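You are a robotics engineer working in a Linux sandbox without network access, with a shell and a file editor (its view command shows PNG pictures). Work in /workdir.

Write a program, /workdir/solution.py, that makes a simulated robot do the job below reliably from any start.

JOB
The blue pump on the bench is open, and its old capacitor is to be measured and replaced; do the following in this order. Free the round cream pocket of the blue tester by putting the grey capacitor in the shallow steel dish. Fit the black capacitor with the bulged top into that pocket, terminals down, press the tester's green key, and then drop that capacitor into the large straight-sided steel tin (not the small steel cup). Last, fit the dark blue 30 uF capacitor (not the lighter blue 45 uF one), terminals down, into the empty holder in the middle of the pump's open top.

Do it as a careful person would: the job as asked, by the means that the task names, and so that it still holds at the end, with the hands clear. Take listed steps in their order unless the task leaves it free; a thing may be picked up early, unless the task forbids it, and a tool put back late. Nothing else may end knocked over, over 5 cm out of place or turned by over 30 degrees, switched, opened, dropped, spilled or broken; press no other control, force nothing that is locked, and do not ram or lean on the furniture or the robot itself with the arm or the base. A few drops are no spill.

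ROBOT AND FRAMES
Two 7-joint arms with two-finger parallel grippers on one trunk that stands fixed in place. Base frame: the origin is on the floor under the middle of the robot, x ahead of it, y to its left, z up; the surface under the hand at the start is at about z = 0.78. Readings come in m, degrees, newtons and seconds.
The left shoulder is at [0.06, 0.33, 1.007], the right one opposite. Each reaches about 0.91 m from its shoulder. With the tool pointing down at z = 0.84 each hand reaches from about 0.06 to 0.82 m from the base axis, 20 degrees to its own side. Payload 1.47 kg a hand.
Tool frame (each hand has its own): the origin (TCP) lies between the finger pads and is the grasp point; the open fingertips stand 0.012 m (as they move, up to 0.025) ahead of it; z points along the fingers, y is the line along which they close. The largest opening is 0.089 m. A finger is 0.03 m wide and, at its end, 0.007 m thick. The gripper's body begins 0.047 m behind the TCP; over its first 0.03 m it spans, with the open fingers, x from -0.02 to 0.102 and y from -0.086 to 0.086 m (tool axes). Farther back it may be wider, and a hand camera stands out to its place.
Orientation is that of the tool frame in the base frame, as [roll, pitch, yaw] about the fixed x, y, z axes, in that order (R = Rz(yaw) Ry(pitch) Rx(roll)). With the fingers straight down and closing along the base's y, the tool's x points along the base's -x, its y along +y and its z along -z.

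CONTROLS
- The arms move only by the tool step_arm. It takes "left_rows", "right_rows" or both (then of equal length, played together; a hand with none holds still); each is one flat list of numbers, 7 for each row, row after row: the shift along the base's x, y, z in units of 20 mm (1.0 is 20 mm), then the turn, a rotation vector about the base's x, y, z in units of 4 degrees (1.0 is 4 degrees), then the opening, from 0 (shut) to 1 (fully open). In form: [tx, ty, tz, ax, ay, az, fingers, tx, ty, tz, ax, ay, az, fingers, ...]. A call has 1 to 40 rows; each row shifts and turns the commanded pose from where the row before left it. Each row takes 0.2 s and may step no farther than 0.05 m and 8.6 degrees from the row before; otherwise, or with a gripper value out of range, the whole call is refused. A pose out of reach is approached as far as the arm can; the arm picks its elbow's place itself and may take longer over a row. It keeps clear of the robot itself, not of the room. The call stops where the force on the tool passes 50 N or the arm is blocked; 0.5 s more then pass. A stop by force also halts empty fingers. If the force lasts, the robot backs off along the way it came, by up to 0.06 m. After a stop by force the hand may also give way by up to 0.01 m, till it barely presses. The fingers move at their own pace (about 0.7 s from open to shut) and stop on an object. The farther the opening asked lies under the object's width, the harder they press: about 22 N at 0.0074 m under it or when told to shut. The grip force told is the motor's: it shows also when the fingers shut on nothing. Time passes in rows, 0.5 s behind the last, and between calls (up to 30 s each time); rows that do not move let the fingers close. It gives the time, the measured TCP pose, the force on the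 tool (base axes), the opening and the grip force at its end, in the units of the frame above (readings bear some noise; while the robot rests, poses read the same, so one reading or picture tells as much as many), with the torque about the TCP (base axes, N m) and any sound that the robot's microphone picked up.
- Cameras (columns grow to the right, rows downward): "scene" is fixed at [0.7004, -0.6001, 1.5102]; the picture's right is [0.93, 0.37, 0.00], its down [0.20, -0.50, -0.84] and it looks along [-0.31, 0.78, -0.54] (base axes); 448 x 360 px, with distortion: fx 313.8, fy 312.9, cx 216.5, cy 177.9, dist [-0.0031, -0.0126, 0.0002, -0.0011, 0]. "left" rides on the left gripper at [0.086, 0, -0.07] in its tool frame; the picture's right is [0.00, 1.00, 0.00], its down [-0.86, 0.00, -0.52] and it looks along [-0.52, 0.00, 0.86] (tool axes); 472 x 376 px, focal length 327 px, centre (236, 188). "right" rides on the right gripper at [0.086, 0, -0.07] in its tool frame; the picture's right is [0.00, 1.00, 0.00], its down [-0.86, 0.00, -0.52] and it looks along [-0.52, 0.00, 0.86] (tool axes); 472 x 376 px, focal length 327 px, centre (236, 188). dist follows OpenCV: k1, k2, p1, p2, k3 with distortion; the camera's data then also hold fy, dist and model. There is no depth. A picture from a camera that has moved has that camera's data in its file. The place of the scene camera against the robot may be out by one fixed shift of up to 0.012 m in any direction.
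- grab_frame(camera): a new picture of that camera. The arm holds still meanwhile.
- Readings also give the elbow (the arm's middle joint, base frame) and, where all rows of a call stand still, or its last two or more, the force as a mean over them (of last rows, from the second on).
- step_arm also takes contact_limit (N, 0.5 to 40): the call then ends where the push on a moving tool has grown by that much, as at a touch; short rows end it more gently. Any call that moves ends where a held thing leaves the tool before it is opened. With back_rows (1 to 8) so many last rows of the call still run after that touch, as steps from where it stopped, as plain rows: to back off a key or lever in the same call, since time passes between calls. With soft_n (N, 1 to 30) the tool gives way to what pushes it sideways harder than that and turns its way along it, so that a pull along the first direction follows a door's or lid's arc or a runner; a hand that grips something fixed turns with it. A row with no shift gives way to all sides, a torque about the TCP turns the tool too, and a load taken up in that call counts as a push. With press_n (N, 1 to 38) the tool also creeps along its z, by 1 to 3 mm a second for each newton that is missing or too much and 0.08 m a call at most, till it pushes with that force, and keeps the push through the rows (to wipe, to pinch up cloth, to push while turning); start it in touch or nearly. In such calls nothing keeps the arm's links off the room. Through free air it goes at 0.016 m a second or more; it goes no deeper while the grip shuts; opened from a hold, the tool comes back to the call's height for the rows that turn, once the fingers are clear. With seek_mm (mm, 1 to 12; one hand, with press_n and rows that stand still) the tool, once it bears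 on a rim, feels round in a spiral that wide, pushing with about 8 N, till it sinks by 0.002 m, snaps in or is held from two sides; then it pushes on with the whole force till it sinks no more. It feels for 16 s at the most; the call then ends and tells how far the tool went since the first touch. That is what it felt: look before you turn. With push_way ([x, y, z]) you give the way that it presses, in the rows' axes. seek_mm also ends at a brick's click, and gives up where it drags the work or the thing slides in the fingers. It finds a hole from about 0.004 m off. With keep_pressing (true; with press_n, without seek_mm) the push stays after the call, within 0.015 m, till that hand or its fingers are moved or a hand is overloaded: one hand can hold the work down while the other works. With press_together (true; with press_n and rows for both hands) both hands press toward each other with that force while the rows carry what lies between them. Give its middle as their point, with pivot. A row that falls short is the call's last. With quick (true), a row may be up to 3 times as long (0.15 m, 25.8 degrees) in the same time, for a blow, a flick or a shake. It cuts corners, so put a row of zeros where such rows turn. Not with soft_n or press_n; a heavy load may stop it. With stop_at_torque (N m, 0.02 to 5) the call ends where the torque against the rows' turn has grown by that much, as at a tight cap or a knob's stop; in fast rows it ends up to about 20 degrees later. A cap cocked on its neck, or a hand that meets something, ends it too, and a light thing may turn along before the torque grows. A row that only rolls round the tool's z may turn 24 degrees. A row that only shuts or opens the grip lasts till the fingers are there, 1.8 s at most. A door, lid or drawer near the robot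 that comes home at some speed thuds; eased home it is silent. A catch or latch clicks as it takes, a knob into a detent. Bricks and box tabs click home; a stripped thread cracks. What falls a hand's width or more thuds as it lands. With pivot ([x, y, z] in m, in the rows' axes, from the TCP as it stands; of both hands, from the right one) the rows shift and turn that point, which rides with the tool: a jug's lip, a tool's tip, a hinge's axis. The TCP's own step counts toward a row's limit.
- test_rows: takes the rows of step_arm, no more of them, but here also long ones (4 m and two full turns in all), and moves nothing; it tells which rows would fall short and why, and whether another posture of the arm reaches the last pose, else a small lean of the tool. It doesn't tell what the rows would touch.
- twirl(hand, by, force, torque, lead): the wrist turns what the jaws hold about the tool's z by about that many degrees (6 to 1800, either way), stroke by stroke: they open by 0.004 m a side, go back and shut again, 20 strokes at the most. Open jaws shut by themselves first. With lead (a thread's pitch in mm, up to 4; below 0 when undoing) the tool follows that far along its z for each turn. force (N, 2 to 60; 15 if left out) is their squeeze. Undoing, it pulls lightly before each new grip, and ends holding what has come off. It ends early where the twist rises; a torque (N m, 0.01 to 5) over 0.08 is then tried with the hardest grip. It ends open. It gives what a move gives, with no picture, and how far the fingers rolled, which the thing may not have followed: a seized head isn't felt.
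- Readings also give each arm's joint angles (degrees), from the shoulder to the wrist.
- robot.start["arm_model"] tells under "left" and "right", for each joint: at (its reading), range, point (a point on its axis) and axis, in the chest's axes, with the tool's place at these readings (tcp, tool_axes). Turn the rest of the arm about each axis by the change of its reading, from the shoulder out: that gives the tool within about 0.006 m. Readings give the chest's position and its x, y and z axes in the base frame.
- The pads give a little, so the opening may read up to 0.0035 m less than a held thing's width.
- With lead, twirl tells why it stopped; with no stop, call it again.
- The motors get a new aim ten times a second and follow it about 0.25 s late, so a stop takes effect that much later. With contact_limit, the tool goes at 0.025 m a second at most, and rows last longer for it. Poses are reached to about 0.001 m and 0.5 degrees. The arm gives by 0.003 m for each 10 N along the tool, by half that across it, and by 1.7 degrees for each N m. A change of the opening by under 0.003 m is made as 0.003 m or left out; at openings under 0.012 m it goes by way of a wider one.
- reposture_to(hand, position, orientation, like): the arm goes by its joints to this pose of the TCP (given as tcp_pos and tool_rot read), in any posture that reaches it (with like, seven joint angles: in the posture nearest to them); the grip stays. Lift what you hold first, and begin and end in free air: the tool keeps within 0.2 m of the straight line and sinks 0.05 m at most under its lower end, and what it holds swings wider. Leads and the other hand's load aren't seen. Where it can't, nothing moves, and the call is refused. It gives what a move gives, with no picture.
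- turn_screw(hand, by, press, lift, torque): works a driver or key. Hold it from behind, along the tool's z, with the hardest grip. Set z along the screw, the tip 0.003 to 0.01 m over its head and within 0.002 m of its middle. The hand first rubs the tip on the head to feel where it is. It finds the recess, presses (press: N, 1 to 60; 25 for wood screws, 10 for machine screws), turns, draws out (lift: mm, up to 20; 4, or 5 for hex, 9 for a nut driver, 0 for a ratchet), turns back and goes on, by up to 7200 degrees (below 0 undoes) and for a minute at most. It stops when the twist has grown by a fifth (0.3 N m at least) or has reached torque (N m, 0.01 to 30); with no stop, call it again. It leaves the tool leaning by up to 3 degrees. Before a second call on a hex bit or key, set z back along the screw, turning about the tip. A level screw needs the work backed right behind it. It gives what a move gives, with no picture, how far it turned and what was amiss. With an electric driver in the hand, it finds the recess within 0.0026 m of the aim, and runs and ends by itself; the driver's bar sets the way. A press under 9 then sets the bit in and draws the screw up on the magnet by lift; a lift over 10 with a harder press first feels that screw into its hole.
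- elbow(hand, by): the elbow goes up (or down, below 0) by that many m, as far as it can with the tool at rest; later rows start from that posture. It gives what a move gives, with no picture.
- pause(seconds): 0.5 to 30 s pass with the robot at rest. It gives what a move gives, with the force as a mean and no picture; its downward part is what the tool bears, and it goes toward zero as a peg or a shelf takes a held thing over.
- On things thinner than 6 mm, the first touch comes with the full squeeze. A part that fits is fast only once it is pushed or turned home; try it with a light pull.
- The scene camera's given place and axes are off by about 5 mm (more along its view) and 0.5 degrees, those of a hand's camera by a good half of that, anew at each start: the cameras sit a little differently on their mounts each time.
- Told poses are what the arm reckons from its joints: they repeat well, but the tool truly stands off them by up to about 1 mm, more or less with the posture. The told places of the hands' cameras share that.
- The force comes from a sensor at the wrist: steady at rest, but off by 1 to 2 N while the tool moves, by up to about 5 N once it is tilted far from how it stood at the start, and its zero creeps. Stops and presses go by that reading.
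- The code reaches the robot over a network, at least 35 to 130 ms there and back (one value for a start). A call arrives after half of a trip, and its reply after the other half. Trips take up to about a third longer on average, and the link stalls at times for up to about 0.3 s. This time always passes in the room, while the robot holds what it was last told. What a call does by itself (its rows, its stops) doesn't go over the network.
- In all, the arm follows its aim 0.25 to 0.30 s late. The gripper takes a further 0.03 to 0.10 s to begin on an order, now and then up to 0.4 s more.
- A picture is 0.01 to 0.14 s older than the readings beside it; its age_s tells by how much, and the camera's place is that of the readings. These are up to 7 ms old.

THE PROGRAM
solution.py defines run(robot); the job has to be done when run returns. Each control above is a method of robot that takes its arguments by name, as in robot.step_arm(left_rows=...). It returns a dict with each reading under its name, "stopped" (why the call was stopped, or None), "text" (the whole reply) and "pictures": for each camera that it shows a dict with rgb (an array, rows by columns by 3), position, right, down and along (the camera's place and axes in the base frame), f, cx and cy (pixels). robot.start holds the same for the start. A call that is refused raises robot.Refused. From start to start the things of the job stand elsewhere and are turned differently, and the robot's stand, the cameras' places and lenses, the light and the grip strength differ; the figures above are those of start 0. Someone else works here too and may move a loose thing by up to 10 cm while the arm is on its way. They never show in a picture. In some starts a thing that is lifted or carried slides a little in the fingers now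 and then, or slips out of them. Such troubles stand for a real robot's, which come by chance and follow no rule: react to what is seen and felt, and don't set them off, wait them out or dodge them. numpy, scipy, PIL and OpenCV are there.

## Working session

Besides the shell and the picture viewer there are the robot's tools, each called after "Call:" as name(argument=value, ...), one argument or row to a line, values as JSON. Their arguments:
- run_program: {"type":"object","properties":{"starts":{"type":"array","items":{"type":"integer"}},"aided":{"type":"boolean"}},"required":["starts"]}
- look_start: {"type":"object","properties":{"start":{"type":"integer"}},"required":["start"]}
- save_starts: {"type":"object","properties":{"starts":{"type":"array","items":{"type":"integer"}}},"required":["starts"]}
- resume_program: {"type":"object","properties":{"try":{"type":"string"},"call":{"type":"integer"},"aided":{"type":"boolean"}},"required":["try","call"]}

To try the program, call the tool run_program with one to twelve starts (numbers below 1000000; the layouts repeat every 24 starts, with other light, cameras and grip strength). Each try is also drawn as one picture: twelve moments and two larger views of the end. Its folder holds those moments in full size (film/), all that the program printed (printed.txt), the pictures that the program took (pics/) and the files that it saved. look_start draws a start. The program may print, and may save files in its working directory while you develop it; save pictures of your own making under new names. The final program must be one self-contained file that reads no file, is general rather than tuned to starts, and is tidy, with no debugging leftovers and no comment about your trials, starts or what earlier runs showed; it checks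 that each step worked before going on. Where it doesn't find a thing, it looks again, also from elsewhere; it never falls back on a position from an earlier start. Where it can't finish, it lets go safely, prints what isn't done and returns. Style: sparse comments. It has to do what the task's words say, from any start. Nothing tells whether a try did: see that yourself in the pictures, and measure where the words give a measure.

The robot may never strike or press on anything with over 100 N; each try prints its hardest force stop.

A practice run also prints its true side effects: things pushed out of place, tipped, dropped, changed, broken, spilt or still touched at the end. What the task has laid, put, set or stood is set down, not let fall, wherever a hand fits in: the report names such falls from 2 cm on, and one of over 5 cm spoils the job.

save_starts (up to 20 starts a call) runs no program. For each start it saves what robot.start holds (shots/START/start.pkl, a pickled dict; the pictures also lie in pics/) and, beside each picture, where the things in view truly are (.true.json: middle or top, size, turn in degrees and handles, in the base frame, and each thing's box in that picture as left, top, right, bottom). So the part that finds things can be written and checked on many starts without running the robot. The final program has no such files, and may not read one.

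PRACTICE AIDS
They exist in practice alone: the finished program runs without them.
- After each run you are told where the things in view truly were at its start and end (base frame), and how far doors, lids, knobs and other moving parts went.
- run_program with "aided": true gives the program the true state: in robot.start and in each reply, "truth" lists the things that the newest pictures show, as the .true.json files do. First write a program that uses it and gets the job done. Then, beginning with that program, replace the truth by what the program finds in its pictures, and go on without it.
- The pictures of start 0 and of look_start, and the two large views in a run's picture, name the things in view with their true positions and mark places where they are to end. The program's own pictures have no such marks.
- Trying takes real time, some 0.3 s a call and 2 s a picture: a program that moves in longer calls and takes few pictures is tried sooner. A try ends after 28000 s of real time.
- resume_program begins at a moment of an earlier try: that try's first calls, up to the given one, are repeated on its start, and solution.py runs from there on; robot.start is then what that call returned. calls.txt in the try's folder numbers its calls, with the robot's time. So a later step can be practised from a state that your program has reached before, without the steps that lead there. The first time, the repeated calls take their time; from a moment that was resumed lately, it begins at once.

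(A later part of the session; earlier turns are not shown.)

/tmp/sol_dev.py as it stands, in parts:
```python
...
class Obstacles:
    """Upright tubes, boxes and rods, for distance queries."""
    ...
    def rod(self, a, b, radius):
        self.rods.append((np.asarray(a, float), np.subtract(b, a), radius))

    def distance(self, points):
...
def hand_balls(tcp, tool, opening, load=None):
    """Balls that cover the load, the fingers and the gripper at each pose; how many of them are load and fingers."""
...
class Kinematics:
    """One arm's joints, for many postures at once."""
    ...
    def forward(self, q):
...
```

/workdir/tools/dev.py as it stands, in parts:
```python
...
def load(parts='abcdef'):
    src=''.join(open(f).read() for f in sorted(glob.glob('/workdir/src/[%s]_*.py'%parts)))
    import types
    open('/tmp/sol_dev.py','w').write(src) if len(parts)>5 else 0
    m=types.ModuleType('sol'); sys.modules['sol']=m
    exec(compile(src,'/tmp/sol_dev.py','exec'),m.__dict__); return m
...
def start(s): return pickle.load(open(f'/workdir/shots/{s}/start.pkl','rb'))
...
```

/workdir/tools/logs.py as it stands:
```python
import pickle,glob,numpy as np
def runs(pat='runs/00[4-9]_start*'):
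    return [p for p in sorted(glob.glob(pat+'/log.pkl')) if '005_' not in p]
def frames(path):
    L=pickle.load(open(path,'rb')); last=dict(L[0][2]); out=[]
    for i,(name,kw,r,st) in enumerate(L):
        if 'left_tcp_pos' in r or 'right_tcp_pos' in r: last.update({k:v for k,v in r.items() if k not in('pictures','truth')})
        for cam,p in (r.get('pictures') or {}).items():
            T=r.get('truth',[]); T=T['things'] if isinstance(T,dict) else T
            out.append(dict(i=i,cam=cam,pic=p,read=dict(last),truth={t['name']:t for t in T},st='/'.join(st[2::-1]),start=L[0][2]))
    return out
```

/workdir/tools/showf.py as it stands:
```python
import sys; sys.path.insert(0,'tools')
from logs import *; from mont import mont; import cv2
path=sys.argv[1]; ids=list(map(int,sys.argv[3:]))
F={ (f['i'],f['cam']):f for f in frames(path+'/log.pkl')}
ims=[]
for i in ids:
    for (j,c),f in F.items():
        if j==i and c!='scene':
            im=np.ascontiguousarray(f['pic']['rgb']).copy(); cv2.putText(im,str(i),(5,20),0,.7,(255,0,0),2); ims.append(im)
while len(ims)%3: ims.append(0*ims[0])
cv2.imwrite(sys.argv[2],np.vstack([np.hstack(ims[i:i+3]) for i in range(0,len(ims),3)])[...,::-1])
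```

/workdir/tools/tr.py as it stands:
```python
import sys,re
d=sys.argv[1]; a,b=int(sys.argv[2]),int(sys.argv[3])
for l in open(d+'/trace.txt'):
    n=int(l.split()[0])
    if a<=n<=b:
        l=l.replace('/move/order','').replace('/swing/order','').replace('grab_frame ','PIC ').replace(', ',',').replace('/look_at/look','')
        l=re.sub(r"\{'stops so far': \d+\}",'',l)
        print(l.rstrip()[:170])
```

```bash
cd /workdir && cat > /tmp/t.py <<'EOF'
import sys,re; sys.path.insert(0,'tools')
from dev import *
S=load('abcdef')
D=pickle.load(open('runs/018_start4/probe.pkl','rb'))
st=start(4); KL,KR=S.Kinematics(st,'left'),S.Kinematics(st,'right')
def segd(a,b,c,d):
    t=np.linspace(0,1,41)[:,None]; P=a+t*(b-a); Q=c+t*(d-c); M=np.linalg.norm(P[:,None]-Q,axis=2); i=np.unravel_index(M.argmin(),M.shape); return M.min(),i[0]/40,i[1]/40
for tcp,axes,q,ql,goal,k,text in D:
    m=re.search(r'\(row (\d+): ([^;]*);',text)
    if not m: continue
    n=int(m[1]); p=tcp+(goal-tcp)*(n-.5)/40
    pl=KL.forward(ql[None])[2][0]; sh=pl[1]
    a,b=p,p-.25*axes[:,2]
    print(np.round(axes[:,2],2),p.round(3),m[2][-18:],'base %.3f %.2f %.2f'%segd(a,b,sh-.25*S.UP,sh),'| upper %.3f %.2f %.2f'%segd(a,b,sh,pl[3]),'| fore %.3f %.2f %.2f'%segd(a,b,pl[3],pl[5]))
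print(pl)
EOF
python /tmp/t.py
```

```text
[ 0.26  0.44 -0.86] [0.174 0.258 0.821] t the robot's body base 0.135 0.00 0.25 | upper 0.168 0.62 0.00 | fore 0.282 1.00 0.00
[ 0.26  0.44 -0.86] [0.2   0.207 1.084] meet the other arm base 0.202 0.00 1.00 | upper 0.191 0.00 0.23 | fore 0.212 0.88 0.10
[ 0.26  0.44 -0.86] [0.234 0.237 1.032] meet the other arm base 0.199 0.00 1.00 | upper 0.199 0.00 0.00 | fore 0.227 1.00 0.10
[ 0.26  0.44 -0.86] [0.265 0.311 0.859] meet the other arm base 0.187 0.68 0.97 | upper 0.187 0.70 0.00 | fore 0.308 1.00 0.00
[ 0.26  0.44 -0.86] [0.221 0.204 1.027] meet the other arm base 0.206 0.00 1.00 | upper 0.205 0.00 0.03 | fore 0.235 1.00 0.03
[ 0.26  0.44 -0.86] [0.177 0.217 0.903] meet the other arm base 0.163 0.00 0.57 | upper 0.180 0.28 0.00 | fore 0.239 1.00 0.00
[ 0.26  0.44 -0.86] [0.21  0.197 1.044] meet the other arm base 0.204 0.00 1.00 | upper 0.202 0.00 0.10 | fore 0.229 0.97 0.03
[ 0.26  0.44 -0.86] [0.239 0.209 0.934] meet the other arm base 0.216 0.00 0.70 | upper 0.221 0.23 0.00 | fore 0.272 1.00 0.00
[ 0.26  0.44 -0.86] [0.246 0.22  0.979] meet the other arm base 0.216 0.00 0.90 | upper 0.217 0.10 0.00 | fore 0.258 1.00 0.00
[ 0.26  0.44 -0.86] [0.159 0.351 1.188] meet the other arm base 0.207 0.00 1.00 | upper 0.173 0.00 0.38 | fore 0.085 0.85 0.47
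[ 0.26  0.44 -0.86] [0.226 0.195 0.993] meet the other arm base 0.215 0.00 0.95 | upper 0.215 0.00 0.00 | fore 0.250 1.00 0.00
[ 0.26  0.44 -0.86] [0.232 0.195 0.999] meet the other arm base 0.219 0.00 0.97 | upper 0.219 0.00 0.00 | fore 0.253 1.00 0.00
[ 0.26  0.44 -0.86] [0.207 0.209 1.065] meet the other arm base 0.199 0.00 1.00 | upper 0.194 0.00 0.15 | fore 0.217 0.95 0.07
[ 0.26  0.44 -0.86] [0.233 0.198 0.964] meet the other arm base 0.217 0.00 0.82 | upper 0.220 0.10 0.00 | fore 0.261 1.00 0.00
[ 0.26  0.44 -0.86] [0.193 0.178 1.011] meet the other arm base 0.202 0.00 1.00 | upper 0.202 0.00 0.05 | fore 0.231 1.00 0.00
[ 0.26  0.44 -0.86] [0.159 0.211 0.888] meet the other arm base 0.155 0.00 0.53 | upper 0.181 0.30 0.00 | fore 0.242 1.00 0.00
[ 0.26  0.44 -0.86] [0.209 0.213 1.073] meet the other arm base 0.201 0.00 1.00 | upper 0.194 0.00 0.17 | fore 0.216 0.93 0.10
[ 0.26  0.44 -0.86] [0.229 0.203 1.004] meet the other arm base 0.212 0.00 1.00 | upper 0.212 0.00 0.00 | fore 0.246 1.00 0.00
[ 0.26  0.44 -0.86] [0.188 0.21  1.101] meet the other arm base 0.200 0.00 1.00 | upper 0.182 0.00 0.28 | fore 0.199 0.82 0.12
[ 0.26  0.44 -0.86] [ 0.005 -0.041  1.234] t the robot's body base 0.438 0.00 1.00 | upper 0.265 0.00 1.00 | fore 0.265 0.00 0.00
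[ 0.23  0.84 -0.5 ] [0.189 0.182 1.024] meet the other arm base 0.197 0.00 1.00 | upper 0.196 0.00 0.10 | fore 0.303 0.57 0.00
[ 0.23  0.84 -0.5 ] [0.155 0.213 0.916] meet the other arm base 0.151 0.00 0.62 | upper 0.176 0.00 0.00 | fore 0.337 0.85 0.00
[ 0.23  0.84 -0.5 ] [0.159 0.225 0.926] meet the other arm base 0.145 0.00 0.68 | upper 0.166 0.00 0.00 | fore 0.326 0.88 0.00
[ 0.23  0.84 -0.5 ] [0.175 0.205 1.126] meet the other arm base 0.208 0.00 1.00 | upper 0.176 0.00 0.38 | fore 0.234 0.42 0.00
[ 0.23  0.84 -0.5 ] [0.168 0.235 0.921] meet the other arm base 0.144 0.00 0.65 | upper 0.167 0.00 0.00 | fore 0.327 0.93 0.00
[ 0.23  0.84 -0.5 ] [0.195 0.189 1.019] meet the other arm base 0.196 0.00 1.00 | upper 0.195 0.00 0.05 | fore 0.306 0.60 0.00
[ 0.23  0.84 -0.5 ] [0.235 0.253 0.952] meet the other arm base 0.191 0.00 0.78 | upper 0.199 0.00 0.00 | fore 0.336 1.00 0.00
[ 0.23  0.84 -0.5 ] [0.208 0.208 1.032] meet the other arm base 0.194 0.00 1.00 | upper 0.193 0.00 0.05 | fore 0.299 0.65 0.00
[ 0.23  0.84 -0.5 ] [0.205 0.268 0.921] meet the other arm base 0.158 0.00 0.65 | upper 0.178 0.10 0.00 | fore 0.330 1.00 0.00
[ 0.23  0.84 -0.5 ] [0.184 0.261 0.903] meet the other arm base 0.142 0.00 0.57 | upper 0.174 0.10 0.00 | fore 0.333 1.00 0.00
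[ 0.23  0.84 -0.5 ] [0.099 0.215 0.895] meet the other arm base 0.122 0.00 0.55 | upper 0.165 0.00 0.00 | fore 0.331 0.85 0.00
[ 0.23  0.84 -0.5 ] [0.198 0.222 1.089] meet the other arm base 0.194 0.00 1.00 | upper 0.183 0.00 0.23 | fore 0.259 0.57 0.00
[ 0.23  0.84 -0.5 ] [0.159 0.18  0.997] meet the other arm base 0.179 0.00 0.95 | upper 0.179 0.00 0.05 | fore 0.301 0.60 0.00
[ 0.23  0.84 -0.5 ] [0.213 0.23  1.062] meet the other arm base 0.191 0.00 1.00 | upper 0.188 0.00 0.10 | fore 0.278 0.68 0.00
[ 0.23  0.84 -0.5 ] [0.169 0.186 1.101] meet the other arm base 0.205 0.00 1.00 | upper 0.179 0.00 0.33 | fore 0.248 0.40 0.00
[ 0.23  0.84 -0.5 ] [0.246 0.257 0.967] meet the other arm base 0.200 0.00 0.85 | upper 0.204 0.00 0.00 | fore 0.335 0.97 0.00
[ 0.23  0.84 -0.5 ] [0.143 0.039 0.933] t the robot's body base 0.303 0.00 0.70 | upper 0.311 0.00 0.05 | fore 0.415 0.23 0.00
[ 0.23  0.84 -0.5 ] [ 0.108 -0.106  1.024] t the robot's body base 0.439 0.00 1.00 | upper 0.407 0.00 0.55 | fore 0.429 0.00 0.00
[ 0.23  0.84 -0.5 ] [0.133 0.046 0.954] t the robot's body base 0.293 0.00 0.80 | upper 0.296 0.00 0.12 | fore 0.391 0.20 0.00
[ 0.23  0.84 -0.5 ] [ 0.143 -0.105  0.988] t the robot's body base 0.443 0.00 0.93 | upper 0.427 0.00 0.40 | fore 0.463 0.00 0.00
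[ 0.    0.18 -0.98] [0.248 0.269 1.181] e arm is stretched base 0.263 0.00 1.00 | upper 0.240 0.00 0.38 | fore 0.214 0.93 0.70
[ 0.    0.18 -0.98] [0.255 0.257 0.957] meet the other arm base 0.208 0.00 0.80 | upper 0.211 0.15 0.00 | fore 0.287 1.00 0.28
[ 0.    0.18 -0.98] [0.135 0.176 1.133] meet the other arm base 0.213 0.00 1.00 | upper 0.160 0.00 0.47 | fore 0.181 0.62 0.17
[ 0.    0.18 -0.98] [0.231 0.222 0.956] meet the other arm base 0.202 0.00 0.80 | upper 0.206 0.12 0.00 | fore 0.275 1.00 0.17
[ 0.    0.18 -0.98] [0.186 0.264 1.117] meet the other arm base 0.180 0.00 1.00 | upper 0.163 0.00 0.25 | fore 0.173 1.00 0.50
[ 0.    0.18 -0.98] [0.184 0.247 1.12 ] meet the other arm base 0.187 0.00 1.00 | upper 0.166 0.00 0.30 | fore 0.181 0.97 0.47
[ 0.    0.18 -0.98] [0.2   0.195 0.992] meet the other arm base 0.195 0.00 0.95 | upper 0.195 0.00 0.00 | fore 0.245 1.00 0.17
[ 0.    0.18 -0.98] [0.24  0.258 1.194] e arm is stretched base 0.269 0.00 1.00 | upper 0.238 0.00 0.42 | fore 0.212 0.82 0.65
[ 0.    0.18 -0.98] [0.19  0.248 1.099] meet the other arm base 0.180 0.00 1.00 | upper 0.167 0.00 0.23 | fore 0.188 1.00 0.45
[ 0.    0.18 -0.98] [0.217 0.246 1.061] meet the other arm base 0.186 0.00 1.00 | upper 0.185 0.00 0.07 | fore 0.220 1.00 0.42
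[ 0.    0.18 -0.98] [0.246 0.243 0.954] meet the other arm base 0.206 0.00 0.80 | upper 0.209 0.15 0.00 | fore 0.283 1.00 0.25
[ 0.    0.18 -0.98] [0.245 0.241 0.974] meet the other arm base 0.206 0.00 0.88 | upper 0.208 0.07 0.00 | fore 0.275 1.00 0.28
[ 0.    0.18 -0.98] [0.27  0.356 1.021] e arm is stretched base 0.213 0.00 1.00 | upper 0.213 0.00 0.00 | fore 0.255 1.00 0.57
[ 0.    0.18 -0.98] [0.233 0.219 0.974] meet the other arm base 0.205 0.00 0.88 | upper 0.208 0.05 0.00 | fore 0.270 1.00 0.23
[ 0.    0.18 -0.98] [0.217 0.313 1.134] e arm is stretched base 0.203 0.00 1.00 | upper 0.193 0.00 0.20 | fore 0.172 1.00 0.65
[ 0.    0.18 -0.98] [0.223 0.213 0.997] meet the other arm base 0.201 0.00 0.95 | upper 0.201 0.00 0.00 | fore 0.256 1.00 0.25
[ 0.    0.18 -0.98] [0.201 0.204 1.047] meet the other arm base 0.194 0.00 1.00 | upper 0.191 0.00 0.12 | fore 0.229 1.00 0.30
[ 0.    0.18 -0.98] [0.182 0.194 0.941] meet the other arm base 0.183 0.00 0.72 | upper 0.190 0.17 0.00 | fore 0.245 1.00 0.05
[ 0.    0.18 -0.98] [0.252 0.25  0.959] meet the other arm base 0.208 0.00 0.80 | upper 0.211 0.12 0.00 | fore 0.284 1.00 0.28
[ 0.    0.18 -0.98] [0.233 0.28  1.168] e arm is stretched base 0.242 0.00 1.00 | upper 0.221 0.00 0.33 | fore 0.197 0.97 0.68
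[ 0.    0.18 -0.98] [0.243 0.256 1.2  ] e arm is stretched base 0.277 0.00 1.00 | upper 0.243 0.00 0.45 | fore 0.215 0.80 0.65
[ 0.    0.18 -0.98] [0.265 0.299 1.134] e arm is stretched base 0.243 0.00 1.00 | upper 0.238 0.00 0.17 | fore 0.220 1.00 0.70
[ 0.    0.18 -0.98] [0.254 0.279 1.17 ] e arm is stretched base 0.259 0.00 1.00 | upper 0.241 0.00 0.30 | fore 0.214 1.00 0.72
[ 0.    0.18 -0.98] [-0.061 -0.095  0.996] t the robot's body base 0.442 0.00 0.95 | upper 0.356 0.82 1.00 | fore 0.356 0.82 0.00
[ 0.    0.18 -0.98] [0.014 0.021 0.956] t the robot's body base 0.312 0.00 0.80 | upper 0.255 1.00 1.00 | fore 0.255 1.00 0.00
[ 0.32  0.12 -0.94] [0.232 0.213 0.934] meet the other arm base 0.191 0.45 1.00 | upper 0.171 1.00 0.55 | fore 0.218 1.00 0.03
[ 0.32  0.12 -0.94] [0.225 0.222 0.975] meet the other arm base 0.187 0.28 1.00 | upper 0.168 1.00 0.68 | fore 0.192 1.00 0.10
[ 0.32  0.12 -0.94] [0.157 0.176 1.107] meet the other arm base 0.208 0.00 1.00 | upper 0.153 0.82 1.00 | fore 0.142 0.93 0.17
[ 0.32  0.12 -0.94] [0.247 0.244 0.947] meet the other arm base 0.186 0.42 1.00 | upper 0.175 1.00 0.53 | fore 0.220 1.00 0.12
[ 0.32  0.12 -0.94] [0.16  0.197 1.115] meet the other arm base 0.198 0.00 1.00 | upper 0.150 0.80 1.00 | fore 0.129 0.95 0.25
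[ 0.32  0.12 -0.94] [0.192 0.172 1.035] meet the other arm base 0.208 0.00 1.00 | upper 0.170 1.00 0.95 | fore 0.167 1.00 0.10
[ 0.32  0.12 -0.94] [0.187 0.295 1.135] meet the other arm base 0.184 0.00 1.00 | upper 0.165 0.00 0.28 | fore 0.082 1.00 0.47
[ 0.32  0.12 -0.94] [0.187 0.212 1.061] meet the other arm base 0.182 0.00 1.00 | upper 0.156 1.00 0.97 | fore 0.138 1.00 0.20
[ 0.32  0.12 -0.94] [0.185 0.185 1.065] meet the other arm base 0.200 0.00 1.00 | upper 0.164 1.00 1.00 | fore 0.152 1.00 0.17
[ 0.32  0.12 -0.94] [0.253 0.25  0.926] meet the other arm base 0.183 0.53 1.00 | upper 0.173 1.00 0.45 | fore 0.235 1.00 0.10
[ 0.32  0.12 -0.94] [0.211 0.157 0.938] meet the other arm base 0.221 0.38 1.00 | upper 0.189 1.00 0.65 | fore 0.215 1.00 0.00
[ 0.32  0.12 -0.94] [0.158 0.241 1.236] e arm is stretched base 0.265 0.00 1.00 | upper 0.177 0.00 0.68 | fore 0.112 0.65 0.45
[ 0.32  0.12 -0.94] [0.209 0.18  1.006] meet the other arm base 0.209 0.12 1.00 | upper 0.177 1.00 0.82 | fore 0.182 1.00 0.07
[ 0.32  0.12 -0.94] [0.197 0.227 1.051] meet the other arm base 0.177 0.00 1.00 | upper 0.159 1.00 0.90 | fore 0.140 1.00 0.23
[ 0.32  0.12 -0.94] [0.223 0.192 0.975] meet the other arm base 0.206 0.28 1.00 | upper 0.180 1.00 0.70 | fore 0.199 1.00 0.05
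[ 0.32  0.12 -0.94] [0.23  0.196 0.932] meet the other arm base 0.202 0.42 1.00 | upper 0.179 1.00 0.57 | fore 0.221 1.00 0.00
[ 0.32  0.12 -0.94] [0.223 0.21  0.975] meet the other arm base 0.194 0.28 1.00 | upper 0.171 1.00 0.68 | fore 0.194 1.00 0.07
[ 0.32  0.12 -0.94] [0.202 0.267 1.069] meet the other arm base 0.168 0.00 1.00 | upper 0.163 0.40 0.42 | fore 0.124 1.00 0.33
[ 0.32  0.12 -0.94] [0.234 0.339 1.101] e arm is stretched base 0.198 0.00 1.00 | upper 0.198 0.00 0.05 | fore 0.121 1.00 0.55
[ 0.32  0.12 -0.94] [0.266 0.286 0.931] meet the other arm base 0.181 0.53 1.00 | upper 0.178 0.95 0.38 | fore 0.242 1.00 0.17
[ 0.32  0.12 -0.94] [ 0.012 -0.029  1.037] t the robot's body base 0.363 0.00 1.00 | upper 0.274 0.80 1.00 | fore 0.274 0.80 0.00
[-0.32  0.38 -0.87] [0.19  0.245 0.957] meet the other arm base 0.156 0.00 0.80 | upper 0.163 0.00 0.00 | fore 0.328 0.88 0.10
[-0.32  0.38 -0.87] [0.19  0.228 1.063] meet the other arm base 0.175 0.00 1.00 | upper 0.169 0.00 0.15 | fore 0.286 0.50 0.12
[-0.32  0.38 -0.87] [0.198 0.241 1.054] meet the other arm base 0.171 0.00 1.00 | upper 0.169 0.00 0.10 | fore 0.294 0.57 0.17
[-0.32  0.38 -0.87] [0.216 0.262 1.019] meet the other arm base 0.170 0.00 1.00 | upper 0.170 0.00 0.00 | fore 0.320 0.75 0.23
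[-0.32  0.38 -0.87] [0.199 0.2   0.932] meet the other arm base 0.190 0.00 0.70 | upper 0.205 0.00 0.00 | fore 0.357 0.80 0.00
[-0.32  0.38 -0.87] [0.193 0.382 1.104] e arm is stretched base 0.173 0.00 1.00 | upper 0.172 0.00 0.05 | fore 0.237 1.00 0.65
[-0.32  0.38 -0.87] [0.192 0.231 1.038] meet the other arm base 0.168 0.00 1.00 | upper 0.167 0.00 0.07 | fore 0.298 0.60 0.12
[-0.32  0.38 -0.87] [0.173 0.233 1.089] meet the other arm base 0.171 0.00 1.00 | upper 0.156 0.00 0.23 | fore 0.260 0.45 0.15
[-0.32  0.38 -0.87] [0.203 0.207 0.901] meet the other arm base 0.189 0.00 0.57 | upper 0.216 0.00 0.00 | fore 0.372 0.93 0.00
[-0.32  0.38 -0.87] [0.204 0.272 0.948] meet the other arm base 0.155 0.00 0.78 | upper 0.166 0.00 0.00 | fore 0.338 0.97 0.17
[-0.32  0.38 -0.87] [0.191 0.198 0.968] meet the other arm base 0.187 0.00 0.85 | upper 0.191 0.00 0.00 | fore 0.335 0.68 0.00
[-0.32  0.38 -0.87] [0.176 0.229 1.085] meet the other arm base 0.173 0.00 1.00 | upper 0.160 0.00 0.23 | fore 0.265 0.47 0.15
[-0.32  0.38 -0.87] [0.192 0.201 0.966] meet the other arm base 0.184 0.00 0.82 | upper 0.189 0.00 0.00 | fore 0.335 0.70 0.00
[-0.32  0.38 -0.87] [0.191 0.231 1.029] meet the other arm base 0.166 0.00 1.00 | upper 0.165 0.00 0.05 | fore 0.301 0.62 0.12
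[-0.32  0.38 -0.87] [0.195 0.233 1.063] meet the other arm base 0.176 0.00 1.00 | upper 0.172 0.00 0.12 | fore 0.290 0.53 0.15
[-0.32  0.38 -0.87] [0.194 0.238 1.063] meet the other arm base 0.172 0.00 1.00 | upper 0.168 0.00 0.12 | fore 0.287 0.55 0.17
[-0.32  0.38 -0.87] [0.193 0.238 0.956] meet the other arm base 0.162 0.00 0.80 | upper 0.170 0.00 0.00 | fore 0.333 0.85 0.07
[-0.32  0.38 -0.87] [0.206 0.251 1.053] meet the other arm base 0.173 0.00 1.00 | upper 0.172 0.00 0.07 | fore 0.300 0.62 0.23
[-0.32  0.38 -0.87] [0.106 0.322 1.241] e arm is stretched base 0.239 0.00 1.00 | upper 0.146 0.00 0.62 | fore 0.116 0.40 0.47
[-0.32  0.38 -0.87] [0.205 0.256 0.926] meet the other arm base 0.163 0.00 0.68 | upper 0.182 0.00 0.00 | fore 0.352 1.00 0.12
[[ 0.0598  0.3301  1.0069]
 [ 0.0598  0.3301  1.0069]
 [-0.0684  0.1878  1.2287]
 [-0.0422  0.2178  1.263 ]
 [ 0.1251  0.41    1.5044]
 [ 0.1251  0.41    1.5044]
 [ 0.1936  0.4896  1.4399]]
```

```bash
cd /workdir && cat > /tmp/t.py <<'EOF'
import sys,re; sys.path.insert(0,'tools')
from dev import *
from scipy.optimize import least_squares
S=load('abcdef')
D=pickle.load(open('runs/018_start4/probe.pkl','rb'))
st=start(4); KL,KR=S.Kinematics(st,'left'),S.Kinematics(st,'right')
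rows=[];P=[]
for tcp,axes,q,ql,goal,k,text in D:
    m=re.search(r'\(row (\d+): ([^;]*);',text)
    if not m or 'stretch' in m[2]: continue
    n=int(m[1]); p=tcp+(goal-tcp)*(n-.5)/40
    pl=KL.forward(ql[None])[2][0]; sh=pl[1]
    c,r,nn=S.hand_balls(p,axes,[.0887,.04][k])
    o=S.Obstacles(0); o.rod(sh,sh,0); u=S.Obstacles(0); u.rod(sh,pl[3],0); f=S.Obstacles(0); f.rod(pl[3],pl[5],0)
    if 'body' in m[2]:
        print('body',p.round(3),axes[:,2].round(2),k); continue
    rows.append([*axes[:,2],k,p[2]]+[(x.distance(c)-r).min() for x in (o,u,f)]+list(axes.T@(sh-p)))
R=np.array(rows); print(R[np.argsort(-R[:,5])].round(3)[::2])
EOF
python /tmp/t.py
```

```text
body [0.174 0.258 0.821] [ 0.26  0.44 -0.86] 0
body [ 0.005 -0.041  1.234] [ 0.26  0.44 -0.86] 0
body [0.143 0.039 0.933] [ 0.23  0.84 -0.5 ] 0
body [ 0.108 -0.106  1.024] [ 0.23  0.84 -0.5 ] 1
body [0.133 0.046 0.954] [ 0.23  0.84 -0.5 ] 1
body [ 0.143 -0.105  0.988] [ 0.23  0.84 -0.5 ] 1
body [-0.061 -0.095  0.996] [ 0.    0.18 -0.98] 0
body [0.014 0.021 0.956] [ 0.    0.18 -0.98] 0
body [ 0.012 -0.029  1.037] [ 0.32  0.12 -0.94] 0
[[ 0.002  0.177 -0.984  0.     1.133  0.183  0.096  0.114  0.129 -0.076  0.151]
 [ 0.323  0.121 -0.938  1.     1.107  0.17   0.101  0.086 -0.071 -0.177  0.081]
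 [ 0.26   0.445 -0.857  1.     1.084  0.165  0.124  0.158 -0.009 -0.183  0.084]
 [ 0.26   0.445 -0.857  1.     1.101  0.163  0.114  0.147 -0.014 -0.171  0.101]
 [ 0.26   0.445 -0.857  1.     1.073  0.16   0.127  0.16  -0.01  -0.188  0.07 ]
 [ 0.26   0.445 -0.857  1.     1.044  0.159  0.135  0.173  0.016 -0.197  0.052]
 [ 0.226  0.836 -0.5    1.     1.032  0.157  0.148  0.243  0.018 -0.175  0.081]
 [-0.324  0.383 -0.865  0.     1.085  0.156  0.129  0.17   0.092 -0.025  0.144]
 [-0.324  0.383 -0.865  0.     1.063  0.154  0.135  0.194  0.112 -0.034  0.13 ]
 [-0.324  0.383 -0.865  0.     1.089  0.154  0.125  0.166  0.087 -0.024  0.145]
 [ 0.26   0.445 -0.857  1.     0.964  0.153  0.15   0.206  0.046 -0.215 -0.023]
 [ 0.323  0.121 -0.938  0.     1.135  0.152  0.126  0.027 -0.145 -0.076  0.084]
 [ 0.002  0.177 -0.984  1.     1.12   0.149  0.116  0.125  0.062 -0.124  0.126]
 [-0.324  0.383 -0.865  0.     1.063  0.149  0.137  0.197  0.107 -0.043  0.127]
 [ 0.323  0.121 -0.938  1.     0.938  0.148  0.133  0.16  -0.054 -0.214 -0.092]
 [ 0.002  0.177 -0.984  1.     0.956  0.147  0.145  0.22   0.116 -0.171 -0.032]
 [-0.324  0.383 -0.865  1.     1.063  0.145  0.139  0.199  0.112 -0.041  0.13 ]
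 [ 0.323  0.121 -0.938  1.     1.006  0.144  0.121  0.128 -0.084 -0.192 -0.031]
 [ 0.002  0.177 -0.984  1.     0.957  0.144  0.144  0.232  0.081 -0.195 -0.037]
 [-0.324  0.383 -0.865  0.     1.029  0.144  0.125  0.215  0.127 -0.037  0.1  ]
 [ 0.323  0.121 -0.938  0.     1.065  0.142  0.108  0.097 -0.084 -0.179  0.032]
 [ 0.26   0.445 -0.857  0.     1.011  0.14   0.123  0.175  0.054 -0.191  0.037]
 [-0.324  0.383 -0.865  1.     1.054  0.139  0.137  0.207  0.112 -0.049  0.119]
 [-0.324  0.383 -0.865  1.     0.968  0.139  0.125  0.251  0.18  -0.016  0.06 ]
 [ 0.226  0.836 -0.5    0.     1.062  0.138  0.12   0.218 -0.019 -0.174  0.077]
 [ 0.323  0.121 -0.938  1.     0.975  0.137  0.124  0.145 -0.089 -0.185 -0.066]
 [ 0.002  0.177 -0.984  0.     1.117  0.136  0.095  0.118  0.045 -0.127  0.12 ]
 [ 0.26   0.445 -0.857  0.     0.934  0.136  0.136  0.217  0.051 -0.215 -0.055]
 [ 0.002  0.177 -0.984  0.     1.099  0.133  0.098  0.133  0.065 -0.131  0.105]
 [ 0.002  0.177 -0.984  0.     0.959  0.132  0.132  0.23   0.087 -0.192 -0.033]
 [-0.324  0.383 -0.865  1.     0.932  0.13   0.127  0.281  0.201 -0.024  0.03 ]
 [ 0.226  0.836 -0.5    0.     0.967  0.127  0.127  0.279  0.046 -0.199 -0.001]
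 [ 0.323  0.121 -0.938  1.     0.931  0.127  0.122  0.189 -0.142 -0.112 -0.132]
 [ 0.323  0.121 -0.938  1.     0.975  0.126  0.115  0.139 -0.094 -0.169 -0.069]
 [ 0.323  0.121 -0.938  0.     0.932  0.125  0.124  0.167 -0.082 -0.185 -0.109]
 [ 0.226  0.836 -0.5    0.     0.952  0.124  0.124  0.28   0.062 -0.188 -0.003]
 [ 0.323  0.121 -0.938  0.     1.051  0.122  0.103  0.085 -0.103 -0.143  0.01 ]
 [ 0.226  0.836 -0.5    1.     0.921  0.12   0.12   0.274  0.086 -0.156 -0.024]
 [ 0.226  0.836 -0.5    0.     0.895  0.114  0.107  0.26   0.147 -0.068  0.031]
 [ 0.002  0.177 -0.984  1.     0.941  0.112  0.112  0.19   0.145 -0.122 -0.041]
 [ 0.26   0.445 -0.857  0.     0.888  0.11   0.11   0.187  0.107 -0.145 -0.075]
 [-0.324  0.383 -0.865  0.     0.948  0.107  0.106  0.282  0.148 -0.074  0.018]
 [ 0.26   0.445 -0.857  0.     0.903  0.103  0.103  0.185  0.087 -0.157 -0.069]]
```

```bash
cd /workdir && python tools/tr.py runs/017_start2 74 120 | cut -c1-120; python tools/tr.py runs/017_start4 20 106 | cut -c1-120
```

```text
74 111.2 move/_inj/order l [0.8011,0.2163,0.8679] [180.0,-20.1,-15.1] F [-0.7,-0.3,0.2] o 0.0405 27.6
75 PIC transfer/pick/look left #75
76 113.5 move/_inj/order l [0.801,0.216,0.9478] [180.0,-20.1,-15.1] F [-0.2,-0.1,-1.1] o 0.0405 27.7
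77 114.8 move/_inj/order l [0.8008,0.2159,0.9772] [180.0,-20.1,-15.1] F [-0.3,0.0,-1.2] o 0.0405 28.3
78 116.3 travel/swing/_inj l [0.8319,0.2233,0.9768] [180.0,-19.9,-15.1] F [-0.3,-0.1,-0.4] o 0.0536 0.0  {'heard': 'thud
79 118.4 swing/_inj/order l [0.6968,0.2832,1.0701] [-179.8,-20.1,-4.3] F [-0.2,-0.2,-0.2] o 0.0536 0.0
80 120.7 swing/_inj/order l [0.388,0.4859,0.9712] [180.0,-19.9,25.4] F [-0.2,-0.1,-0.5] o 0.0536 0.0
81 PIC transfer/put/look left #81
82 122.3 move/_inj/order l [0.4394,0.5084,0.9709] [180.0,-19.8,25.4] F [-0.4,0.0,0.4] o 0.0 23.3
83 124.9 move/_inj/order r [0.227,-0.5296,1.3002] [179.9,-20.0,-49.9] F [-0.5,-0.4,0.3] o 0.0888 0.1
84 126.7 swing/_inj/order l [0.4057,0.4924,1.1159] [180.0,-31.3,25.4] F [-0.1,-0.3,-0.6] o 0.0 22.9
85 128.3 move/_inj/order l [0.4056,0.4926,1.1154] [-179.9,-31.1,25.3] F [-0.5,-0.4,-0.3] o 0.0888 0.1
86 PIC tour left #86
87 138.0 swing/_inj/order l [0.2193,0.4306,1.0444] [-179.9,-20.3,32.4] F [-0.8,0.2,0.0] o 0.0888 0.0
88 PIC find_capacitor left #88
89 141.1 swing/_inj/order l [0.2557,0.5257,1.117] [-179.9,-20.1,45.0] F [-0.2,-0.2,-0.2] o 0.0888 0.1
90 PIC tour left #90
91 149.8 swing/_inj/order l [0.2205,0.5319,1.2284] [179.8,-10.1,51.5] F [-0.2,0.0,0.1] o 0.0888 0.1
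92 PIC find_capacitor left #92
93 152.5 swing/_inj/order l [0.1844,0.5345,1.2209] [179.7,-10.0,58.7] F [-0.3,0.0,-0.5] o 0.0888 0.0
94 PIC find_capacitor left #94
95 155.1 swing/_inj/order l [0.5097,0.6597,1.116] [-179.9,-31.0,36.4] F [0.0,-0.1,-0.2] o 0.0888 0.1
96 PIC tour left #96
97 164.9 swing/_inj/order l [0.5018,0.3345,1.1151] [-179.8,-31.2,0.5] F [-0.6,-0.1,-0.3] o 0.0888 0.1
98 PIC tour left #98
99 174.7 swing/_inj/order l [0.2263,0.5289,1.3005] [179.7,-20.1,49.8] F [-0.3,-0.4,-0.8] o 0.0888 0.2
100 177.4 swing/_inj/order r [0.5324,-0.2812,1.1856] [179.7,-25.5,5.8] F [0.1,-0.1,0.0] o 0.0888 0.0
101 179.2 swing/_inj/order r [0.3473,0.1892,1.0072] [179.8,-31.1,61.0] F [0.2,-0.1,0.2] o 0.0888 0.1
102 PIC find_capacitor right #102
103 183.1 swing/_inj/order r [0.5325,-0.2864,1.1848] [177.8,-25.4,5.9] F [0.0,-0.3,0.2] o 0.0888 0.1
104 185.7 swing/_inj/order r [0.2273,-0.5295,1.2997] [179.9,-19.9,-49.9] F [-0.4,0.1,0.3] o 0.0888 0.0
105 187.5 swing/_inj/order l [0.4159,0.3114,1.2148] [180.0,-30.9,-2.6] F [-0.5,0.3,0.0] o 0.0888 0.1
106 PIC find_capacitor left #106
107 190.9 swing/_inj/order l [0.3156,0.6528,1.1154] [-180.0,-31.0,51.7] F [-0.3,0.0,-0.2] o 0.0888 0.2
108 PIC tour left #108
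109 200.3 swing/_inj/order l [0.3022,0.3341,1.1155] [-179.9,-30.9,1.1] F [-0.1,0.1,0.2] o 0.0888 0.1
110 PIC tour left #110
111 211.0 swing/_inj/order l [0.217,0.4655,1.0587] [179.8,0.1,40.7] F [0.0,0.1,-0.1] o 0.0888 0.2
112 PIC find_capacitor left #112
113 218.8 swing/_inj/order l [0.231,0.3268,1.2145] [179.9,-31.0,-0.8] F [-0.5,0.0,-0.1] o 0.0888 0.0
114 PIC find_capacitor left #114
115 222.8 swing/_inj/order l [0.3994,0.2483,1.3014] [-144.5,-76.6,-59.7] F [-0.5,-0.4,0.0] o 0.0888 0.0
116 229.6 swing/_inj/order l [0.4909,0.3668,1.3254] [-39.0,-84.5,-137.5] F [-0.8,-0.2,-0.2] o 0.0888 0.1
117 233.5 swing/_inj/order l [0.4841,0.4605,1.0727] [179.7,-55.0,17.5] F [-0.1,0.0,0.1] o 0.0888 0.0
118 PIC tour left #118
119 243.1 swing/_inj/order l [0.4068,0.5548,1.1902] [179.4,-37.3,33.0] F [-0.4,-0.3,-0.1] o 0.0888 0.0
120 244.8 swing/_inj/order l [0.227,0.5285,1.3006] [-180.0,-20.3,49.8] F [-0.2,0.1,-1.1] o 0.0888 0.1
20 41.3 swing/_inj/order r [0.4692,-0.2147,0.9723] [-179.8,-40.1,15.7] F [0.2,-0.3,-0.7] o 0.0396 27.4
21 PIC transfer/put/look right #21
22 43.5 lower/move/_inj r [0.4688,-0.2146,0.9722] [-179.7,-40.2,15.7] F [0.5,-0.6,0.4] o 0.0 21.7
23 44.8 move/_inj/order r [0.5241,-0.1987,0.9719] [-179.7,-40.1,15.7] F [-0.2,-0.3,0.0] o 0.0 21.8
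24 47.4 move/_inj/order r [0.5233,-0.1989,0.9721] [-179.7,-40.2,15.7] F [0.0,-0.4,0.5] o 0.0 21.8
25 49.5 swing/_inj/order r [0.4884,-0.2087,1.116] [179.8,-31.2,15.9] F [0.3,-0.2,0.9] o 0.0 21.7
26 51.1 move/_inj/order r [0.4879,-0.2089,1.1157] [179.8,-31.1,15.9] F [0.0,-0.7,0.3] o 0.0888 0.1
27 PIC tour right #27
28 60.9 swing/_inj/order r [0.5061,-0.2183,0.9558] [-179.8,-31.0,13.8] F [0.2,-0.3,0.3] o 0.0888 0.1
29 PIC find_capacitor right #29
30 64.6 swing/_inj/order r [0.5657,-0.2039,0.9476] [180.0,-5.9,14.0] F [-0.3,-0.6,0.6] o 0.0888 0.0
31 PIC find_capacitor right #31
32 77.3 swing/_inj/order r [0.2279,-0.5293,1.2994] [-179.9,-20.2,-50.0] F [-0.1,-0.5,0.4] o 0.0888 0.1
33 79.5 swing/_inj/order l [0.2847,0.4611,1.3197] [179.9,-19.9,30.1] F [-0.3,0.8,0.5] o 0.0888 0.1
34 82.2 swing/_inj/order l [0.5862,0.2867,1.2002] [-157.1,2.2,-51.0] F [-0.1,0.7,0.5] o 0.0888 0.0
35 83.9 swing/_inj/order l [0.5304,-0.1957,0.9462] [-170.8,38.8,-147.9] F [-0.2,0.9,1.2] o 0.0888 0.0
36 PIC transfer/pick/look left #36
37 86.8 move/_inj/order l [0.5338,-0.204,0.8855] [-170.8,38.7,-147.8] F [-0.2,0.9,1.1] o 0.0488 0.2
38 90.0 move/_inj/order l [0.5376,-0.2102,0.8261] [-170.8,38.7,-147.8] F [-0.1,1.3,1.3] o 0.0488 0.0
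39 PIC transfer/pick/look left #39
40 91.9 move/_inj/order l [0.5375,-0.2103,0.8262] [-170.8,38.7,-147.8] F [-0.4,1.0,1.3] o 0.04 27.9
41 PIC transfer/pick/look left #41
42 94.8 move/_inj/order l [0.53,-0.1962,0.9453] [-170.8,38.8,-147.9] F [-0.2,1.4,-0.1] o 0.04 27.5
43 96.9 swing/_inj/order l [0.5011,-0.2114,0.9454] [-151.4,-6.2,-106.8] F [0.1,1.0,0.1] o 0.0396 27.9
44 98.5 swing/_inj/order l [0.5059,-0.1727,1.0005] [-180.0,-45.7,-48.2] F [0.6,1.1,0.2] o 0.0396 27.6
45 100.4 swing/_inj/order l [0.4353,-0.0991,0.9478] [179.6,-64.2,-48.4] F [1.2,1.1,0.3] o 0.0396 28.0
46 PIC transfer/put/look left #46
47 102.7 move/_inj/order l [0.5147,-0.19,0.9489] [-179.7,-61.6,-49.0] F [1.1,1.2,0.3] o 0.0396 27.9
48 105.8 move/_inj/order l [0.5153,-0.1895,0.8861] [-179.7,-61.6,-49.0] F [1.1,1.2,0.5] o 0.0396 27.4
49 PIC transfer/put/look left #49
50 107.2 move/_inj/order l [0.5153,-0.1895,0.8787] [-179.6,-61.1,-49.1] F [1.3,1.2,0.4] o 0.0396 28.5
51 109.9 move/_inj/order l [0.5157,-0.1897,0.8388] [-179.5,-61.5,-49.2] F [1.1,1.2,1.1] o 0.0396 27.4 CONTACT
52 111.4 move/_inj/order l [0.5157,-0.1897,0.8388] [179.4,-61.4,-48.3] F [1.1,1.1,1.5] o 0.066 0.0
53 113.2 move/_inj/order l [0.5146,-0.1895,0.958] [179.7,-61.1,-48.5] F [1.2,1.2,1.2] o 0.066 0.1
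54 PIC <lambda>/transfer/look left #54
55 116.1 swing/_inj/order l [0.499,-0.1715,1.1159] [-180.0,-31.0,-48.5] F [0.4,0.7,0.9] o 0.066 0.1
56 117.6 move/_inj/order l [0.4989,-0.1713,1.1158] [-180.0,-31.0,-48.6] F [0.4,1.1,1.0] o 0.0888 0.0
57 PIC tour left #57
58 127.3 swing/_inj/order l [0.308,-0.166,1.1156] [180.0,-30.9,-63.2] F [0.7,0.9,0.9] o 0.0888 0.0
59 PIC tour left #59
60 136.7 swing/_inj/order l [0.2399,-0.1404,1.2159] [180.0,-31.2,-69.3] F [1.0,0.9,0.7] o 0.0888 0.1
61 PIC find_capacitor left #61
62 140.5 swing/_inj/order l [0.5917,-0.0065,1.1164] [-179.9,-30.9,-32.4] F [0.7,1.2,0.9] o 0.0888 0.1
63 PIC tour left #63
64 150.0 swing/_inj/order l [0.5207,0.4017,1.2409] [179.8,-25.4,9.0] F [0.1,0.9,0.8] o 0.0888 0.0
65 151.6 swing/_inj/order l [0.2269,0.5282,1.2998] [179.8,-20.4,50.1] F [-0.2,0.7,0.7] o 0.0888 0.1
66 154.3 swing/_inj/order r [0.5869,-0.3693,1.1164] [179.9,-31.0,-4.2] F [0.3,-0.5,0.2] o 0.0888 0.2
67 PIC tour right #67
68 164.0 swing/_inj/order r [0.7629,-0.2871,1.0181] [-179.9,-31.0,3.3] F [-0.1,-0.6,0.7] o 0.0888 0.1
69 PIC find_capacitor right #69
70 168.8 swing/_inj/order r [0.3963,-0.0482,1.116] [-180.0,-30.9,40.0] F [-0.1,-0.3,0.5] o 0.0888 0.0
71 PIC tour right #71
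72 177.5 swing/_inj/order r [0.4988,-0.2215,0.9659] [-179.9,-31.0,14.1] F [0.3,0.0,0.5] o 0.0888 0.0
73 PIC find_capacitor right #73
74 181.3 swing/_inj/order r [0.5296,-0.2039,0.9732] [-179.9,-5.7,14.9] F [0.4,-0.2,0.4] o 0.0888 0.1
75 PIC find_capacitor right #75
76 184.8 swing/_inj/order r [0.3878,-0.3672,1.1152] [-179.8,-30.8,-6.6] F [0.3,-0.4,0.4] o 0.0888 0.1
77 PIC tour right #77
78 193.4 swing/_inj/order r [0.4933,-0.2164,0.9875] [179.9,-31.1,14.7] F [0.1,-0.3,0.7] o 0.0888 0.1
79 PIC find_capacitor right #79
80 196.8 swing/_inj/order r [0.5365,-0.2116,0.9615] [-180.0,-5.6,13.8] F [0.0,0.1,0.2] o 0.0888 0.2
81 PIC find_capacitor right #81
82 199.1 swing/_inj/order r [0.4423,-0.2364,0.9953] [179.8,-30.9,13.9] F [0.2,-0.1,0.5] o 0.0888 0.0
83 PIC find_capacitor right #83
84 202.4 swing/_inj/order r [0.4127,-0.3343,1.2349] [179.8,-31.2,-0.6] F [-0.1,-0.5,0.2] o 0.0888 0.0
85 PIC find_capacitor right #85
86 205.5 swing/_inj/order r [0.5002,-0.2902,1.2703] [179.9,-5.9,5.0] F [0.0,-0.1,0.2] o 0.0888 0.1
87 PIC find_capacitor right #87
88 208.3 swing/_inj/order r [0.6885,-0.2048,1.1151] [179.8,-30.8,11.4] F [0.3,-0.1,0.3] o 0.0888 0.1
89 PIC tour right #89
90 218.2 swing/_inj/order r [0.4737,-0.1966,0.9558] [-179.9,-31.2,17.8] F [0.0,-0.4,0.4] o 0.0888 0.0
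91 PIC find_capacitor right #91
92 222.8 swing/_inj/order r [0.6522,-0.2002,1.0128] [-179.8,-30.9,12.3] F [0.0,-0.2,0.3] o 0.0888 0.1
93 224.4 swing/_inj/order r [0.8021,-0.2439,1.0053] [180.0,-31.0,6.7] F [0.0,-0.5,0.1] o 0.0888 0.1
94 PIC find_capacitor right #94
95 227.7 swing/_inj/order r [0.8061,-0.2407,0.9936] [179.9,-31.1,6.7] F [-0.1,-0.1,0.0] o 0.0888 0.0
96 PIC find_capacitor right #96
97 259.2 swing/_inj/order r [0.806,-0.2037,0.9524] [157.7,5.4,83.1] F [-0.2,-0.3,0.2] o 0.0888 0.1
98 PIC transfer/pick/look right #98
99 262.7 swing/_inj/order r [0.8076,-0.2399,1.1161] [-179.7,-31.1,6.6] F [-0.1,-0.5,0.3] o 0.0888 0.1
100 PIC tour right #100
101 272.4 swing/_inj/order r [0.838,-0.2422,1.0066] [-180.0,-31.3,6.3] F [-0.1,-0.3,0.3] o 0.0888 0.1
102 PIC find_capacitor right #102
103 275.3 swing/_inj/order r [0.8388,-0.2417,0.9944] [179.9,-31.3,6.3] F [0.2,-0.5,0.3] o 0.0888 0.1
104 PIC find_capacitor right #104
105 307.9 swing/_inj/order r [0.5849,-0.5383,1.2304] [-179.8,-25.5,-22.0] F [0.0,-0.4,0.1] o 0.0888 0.1
106 310.3 swing/_inj/order r [0.2283,-0.5293,1.2993] [-179.8,-20.0,-49.9] F [0.3,-0.1,0.1] o 0.0888 0.0
```

```bash
cd /workdir && python tools/showf.py runs/017_start4 v/a1.png 54 57 71 73 75 91 94 96 98; cat > /tmp/t.py <<'EOF'
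import pickle
L=pickle.load(open('runs/017_start2/log.pkl','rb'))
for i in (111,113,115,116,117,119):
    print(i,[round(x) for x in L[i][1]['like']],L[i][2]['left_joint angles'])
EOF
python /tmp/t.py
```

```text
111 [-41, -55, 0, 143, 0, 92, 0] [-39.6, -54.7, -0.8, 143.2, -0.5, 91.6, 0.7]
113 [1, -74, 0, 132, 0, 92, 0] [-46.9, -47.1, 5.8, 112.3, -155.2, -90.5, 142.7]
115 [-37, -44, 4, 128, -103, -60, 95] [21.0, -46.9, -13.5, 119.6, -161.3, -30.8, 143.8]
116 [-27, -40, 2, 144, -52, -29, 48] [-9.8, -41.4, 8.5, 126.3, 147.4, -0.6, -145.3]
117 [-17, -36, 0, 159, 0, 2, 0] [-17.7, -36.3, 1.0, 159.4, 2.5, 1.9, -1.6]
119 [-34, -38, 0, 130, 1, 51, -1] [-34.0, -38.3, 0.5, 129.4, 1.6, 51.7, -1.3]
```

View /workdir/v/a1.png

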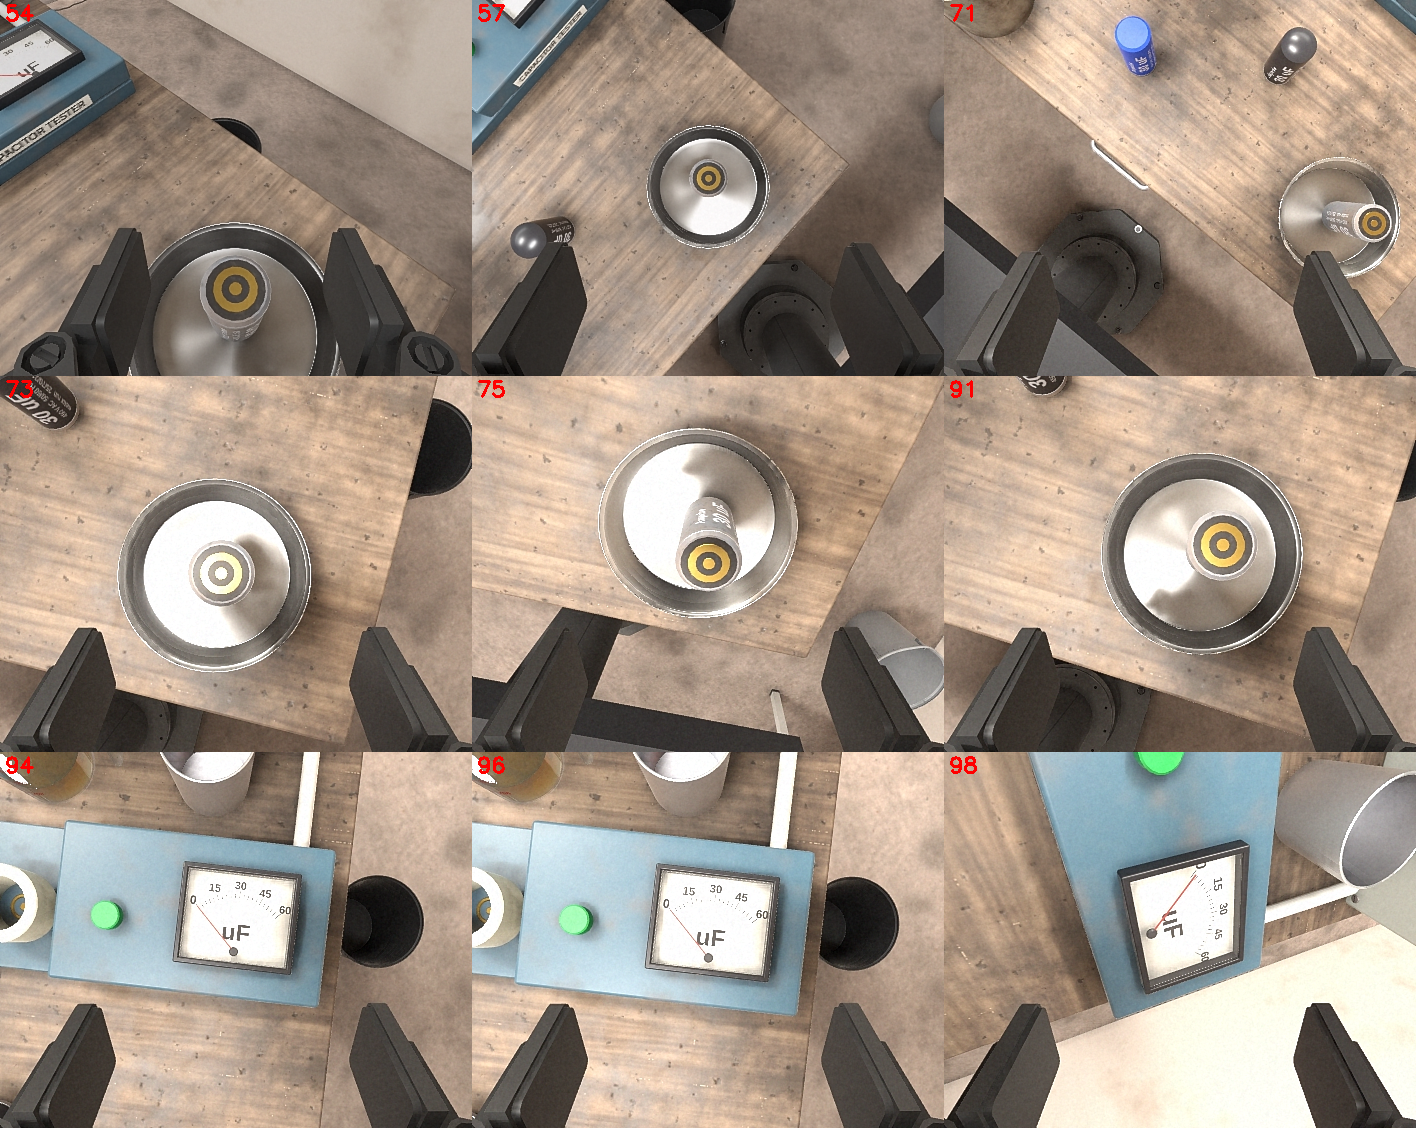

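```bash
cd /workdir && cat > /tmp/t.py <<'EOF'
import pickle,glob,re,numpy as np
Q=[]
for p in sorted(glob.glob('runs/01[0-7]_*/log.pkl')):
    try: L=pickle.load(open(p,'rb'))
    except Exception as e: continue
    for i,(n,k,r,st) in enumerate(L):
        if n=='reposture_to':
            a=np.array(k['like']); b=np.array(r[k['hand']+'_joint angles']); d=np.abs(a-b).max(); Q.append([*a,d])
            if d>20: print(p[5:-8],i,k['hand'][0],a.round(),b.round(),np.round(k['position'],2))
Q=np.array(Q); print(len(Q),np.percentile(Q[:,7],[50,90,99])); print(np.percentile(Q[:,:7],[0,.5,2,50,98,99.5,100],axis=0).round())
print(L[0][2]['arm_model']['left']['range'])
EOF
python /tmp/t.py;  python tools/showf.py runs/017_start4 v/a1.png 29 31 36 39 41 46
```

```text
017_start2 113 l [  1. -74.  -0. 132.  -0.  92.   0.] [ -47.  -47.    6.  112. -155.  -90.  143.] [0.23 0.33 1.21]
017_start2 115 l [ -37.  -44.    4.  128. -103.  -60.   95.] [  21.  -47.  -14.  120. -161.  -31.  144.] [0.4  0.25 1.3 ]
017_start2 116 l [-27. -40.   2. 144. -52. -29.  48.] [ -10.  -41.    8.  126.  147.   -1. -145.] [0.49 0.37 1.33]
1046 [ 1.39497575  4.62011176 10.84022762]
[[-102.  -97.  -16.   49. -103.  -72. -139.]
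 [ -52.  -82.  -14.   54.  -51.  -60.  -93.]
 [ -50.  -54.   -9.   57.  -39.  -45.  -71.]
 [  18.   -4.    0.  102.   -0.   53.    0.]
 [  82.   47.    4.  155.   11.  106.   69.]
 [  83.   53.   44.  159.   36.  110.  118.]
 [  83.   65.   89.  162.   82.  114.  143.]]
[[-175.0, 175.0], [-116.0, 118.0], [-175.0, 175.0], [-3.0, 181.0], [-175.0, 175.0], [-95.0, 178.0], [-175.0, 175.0]]
```

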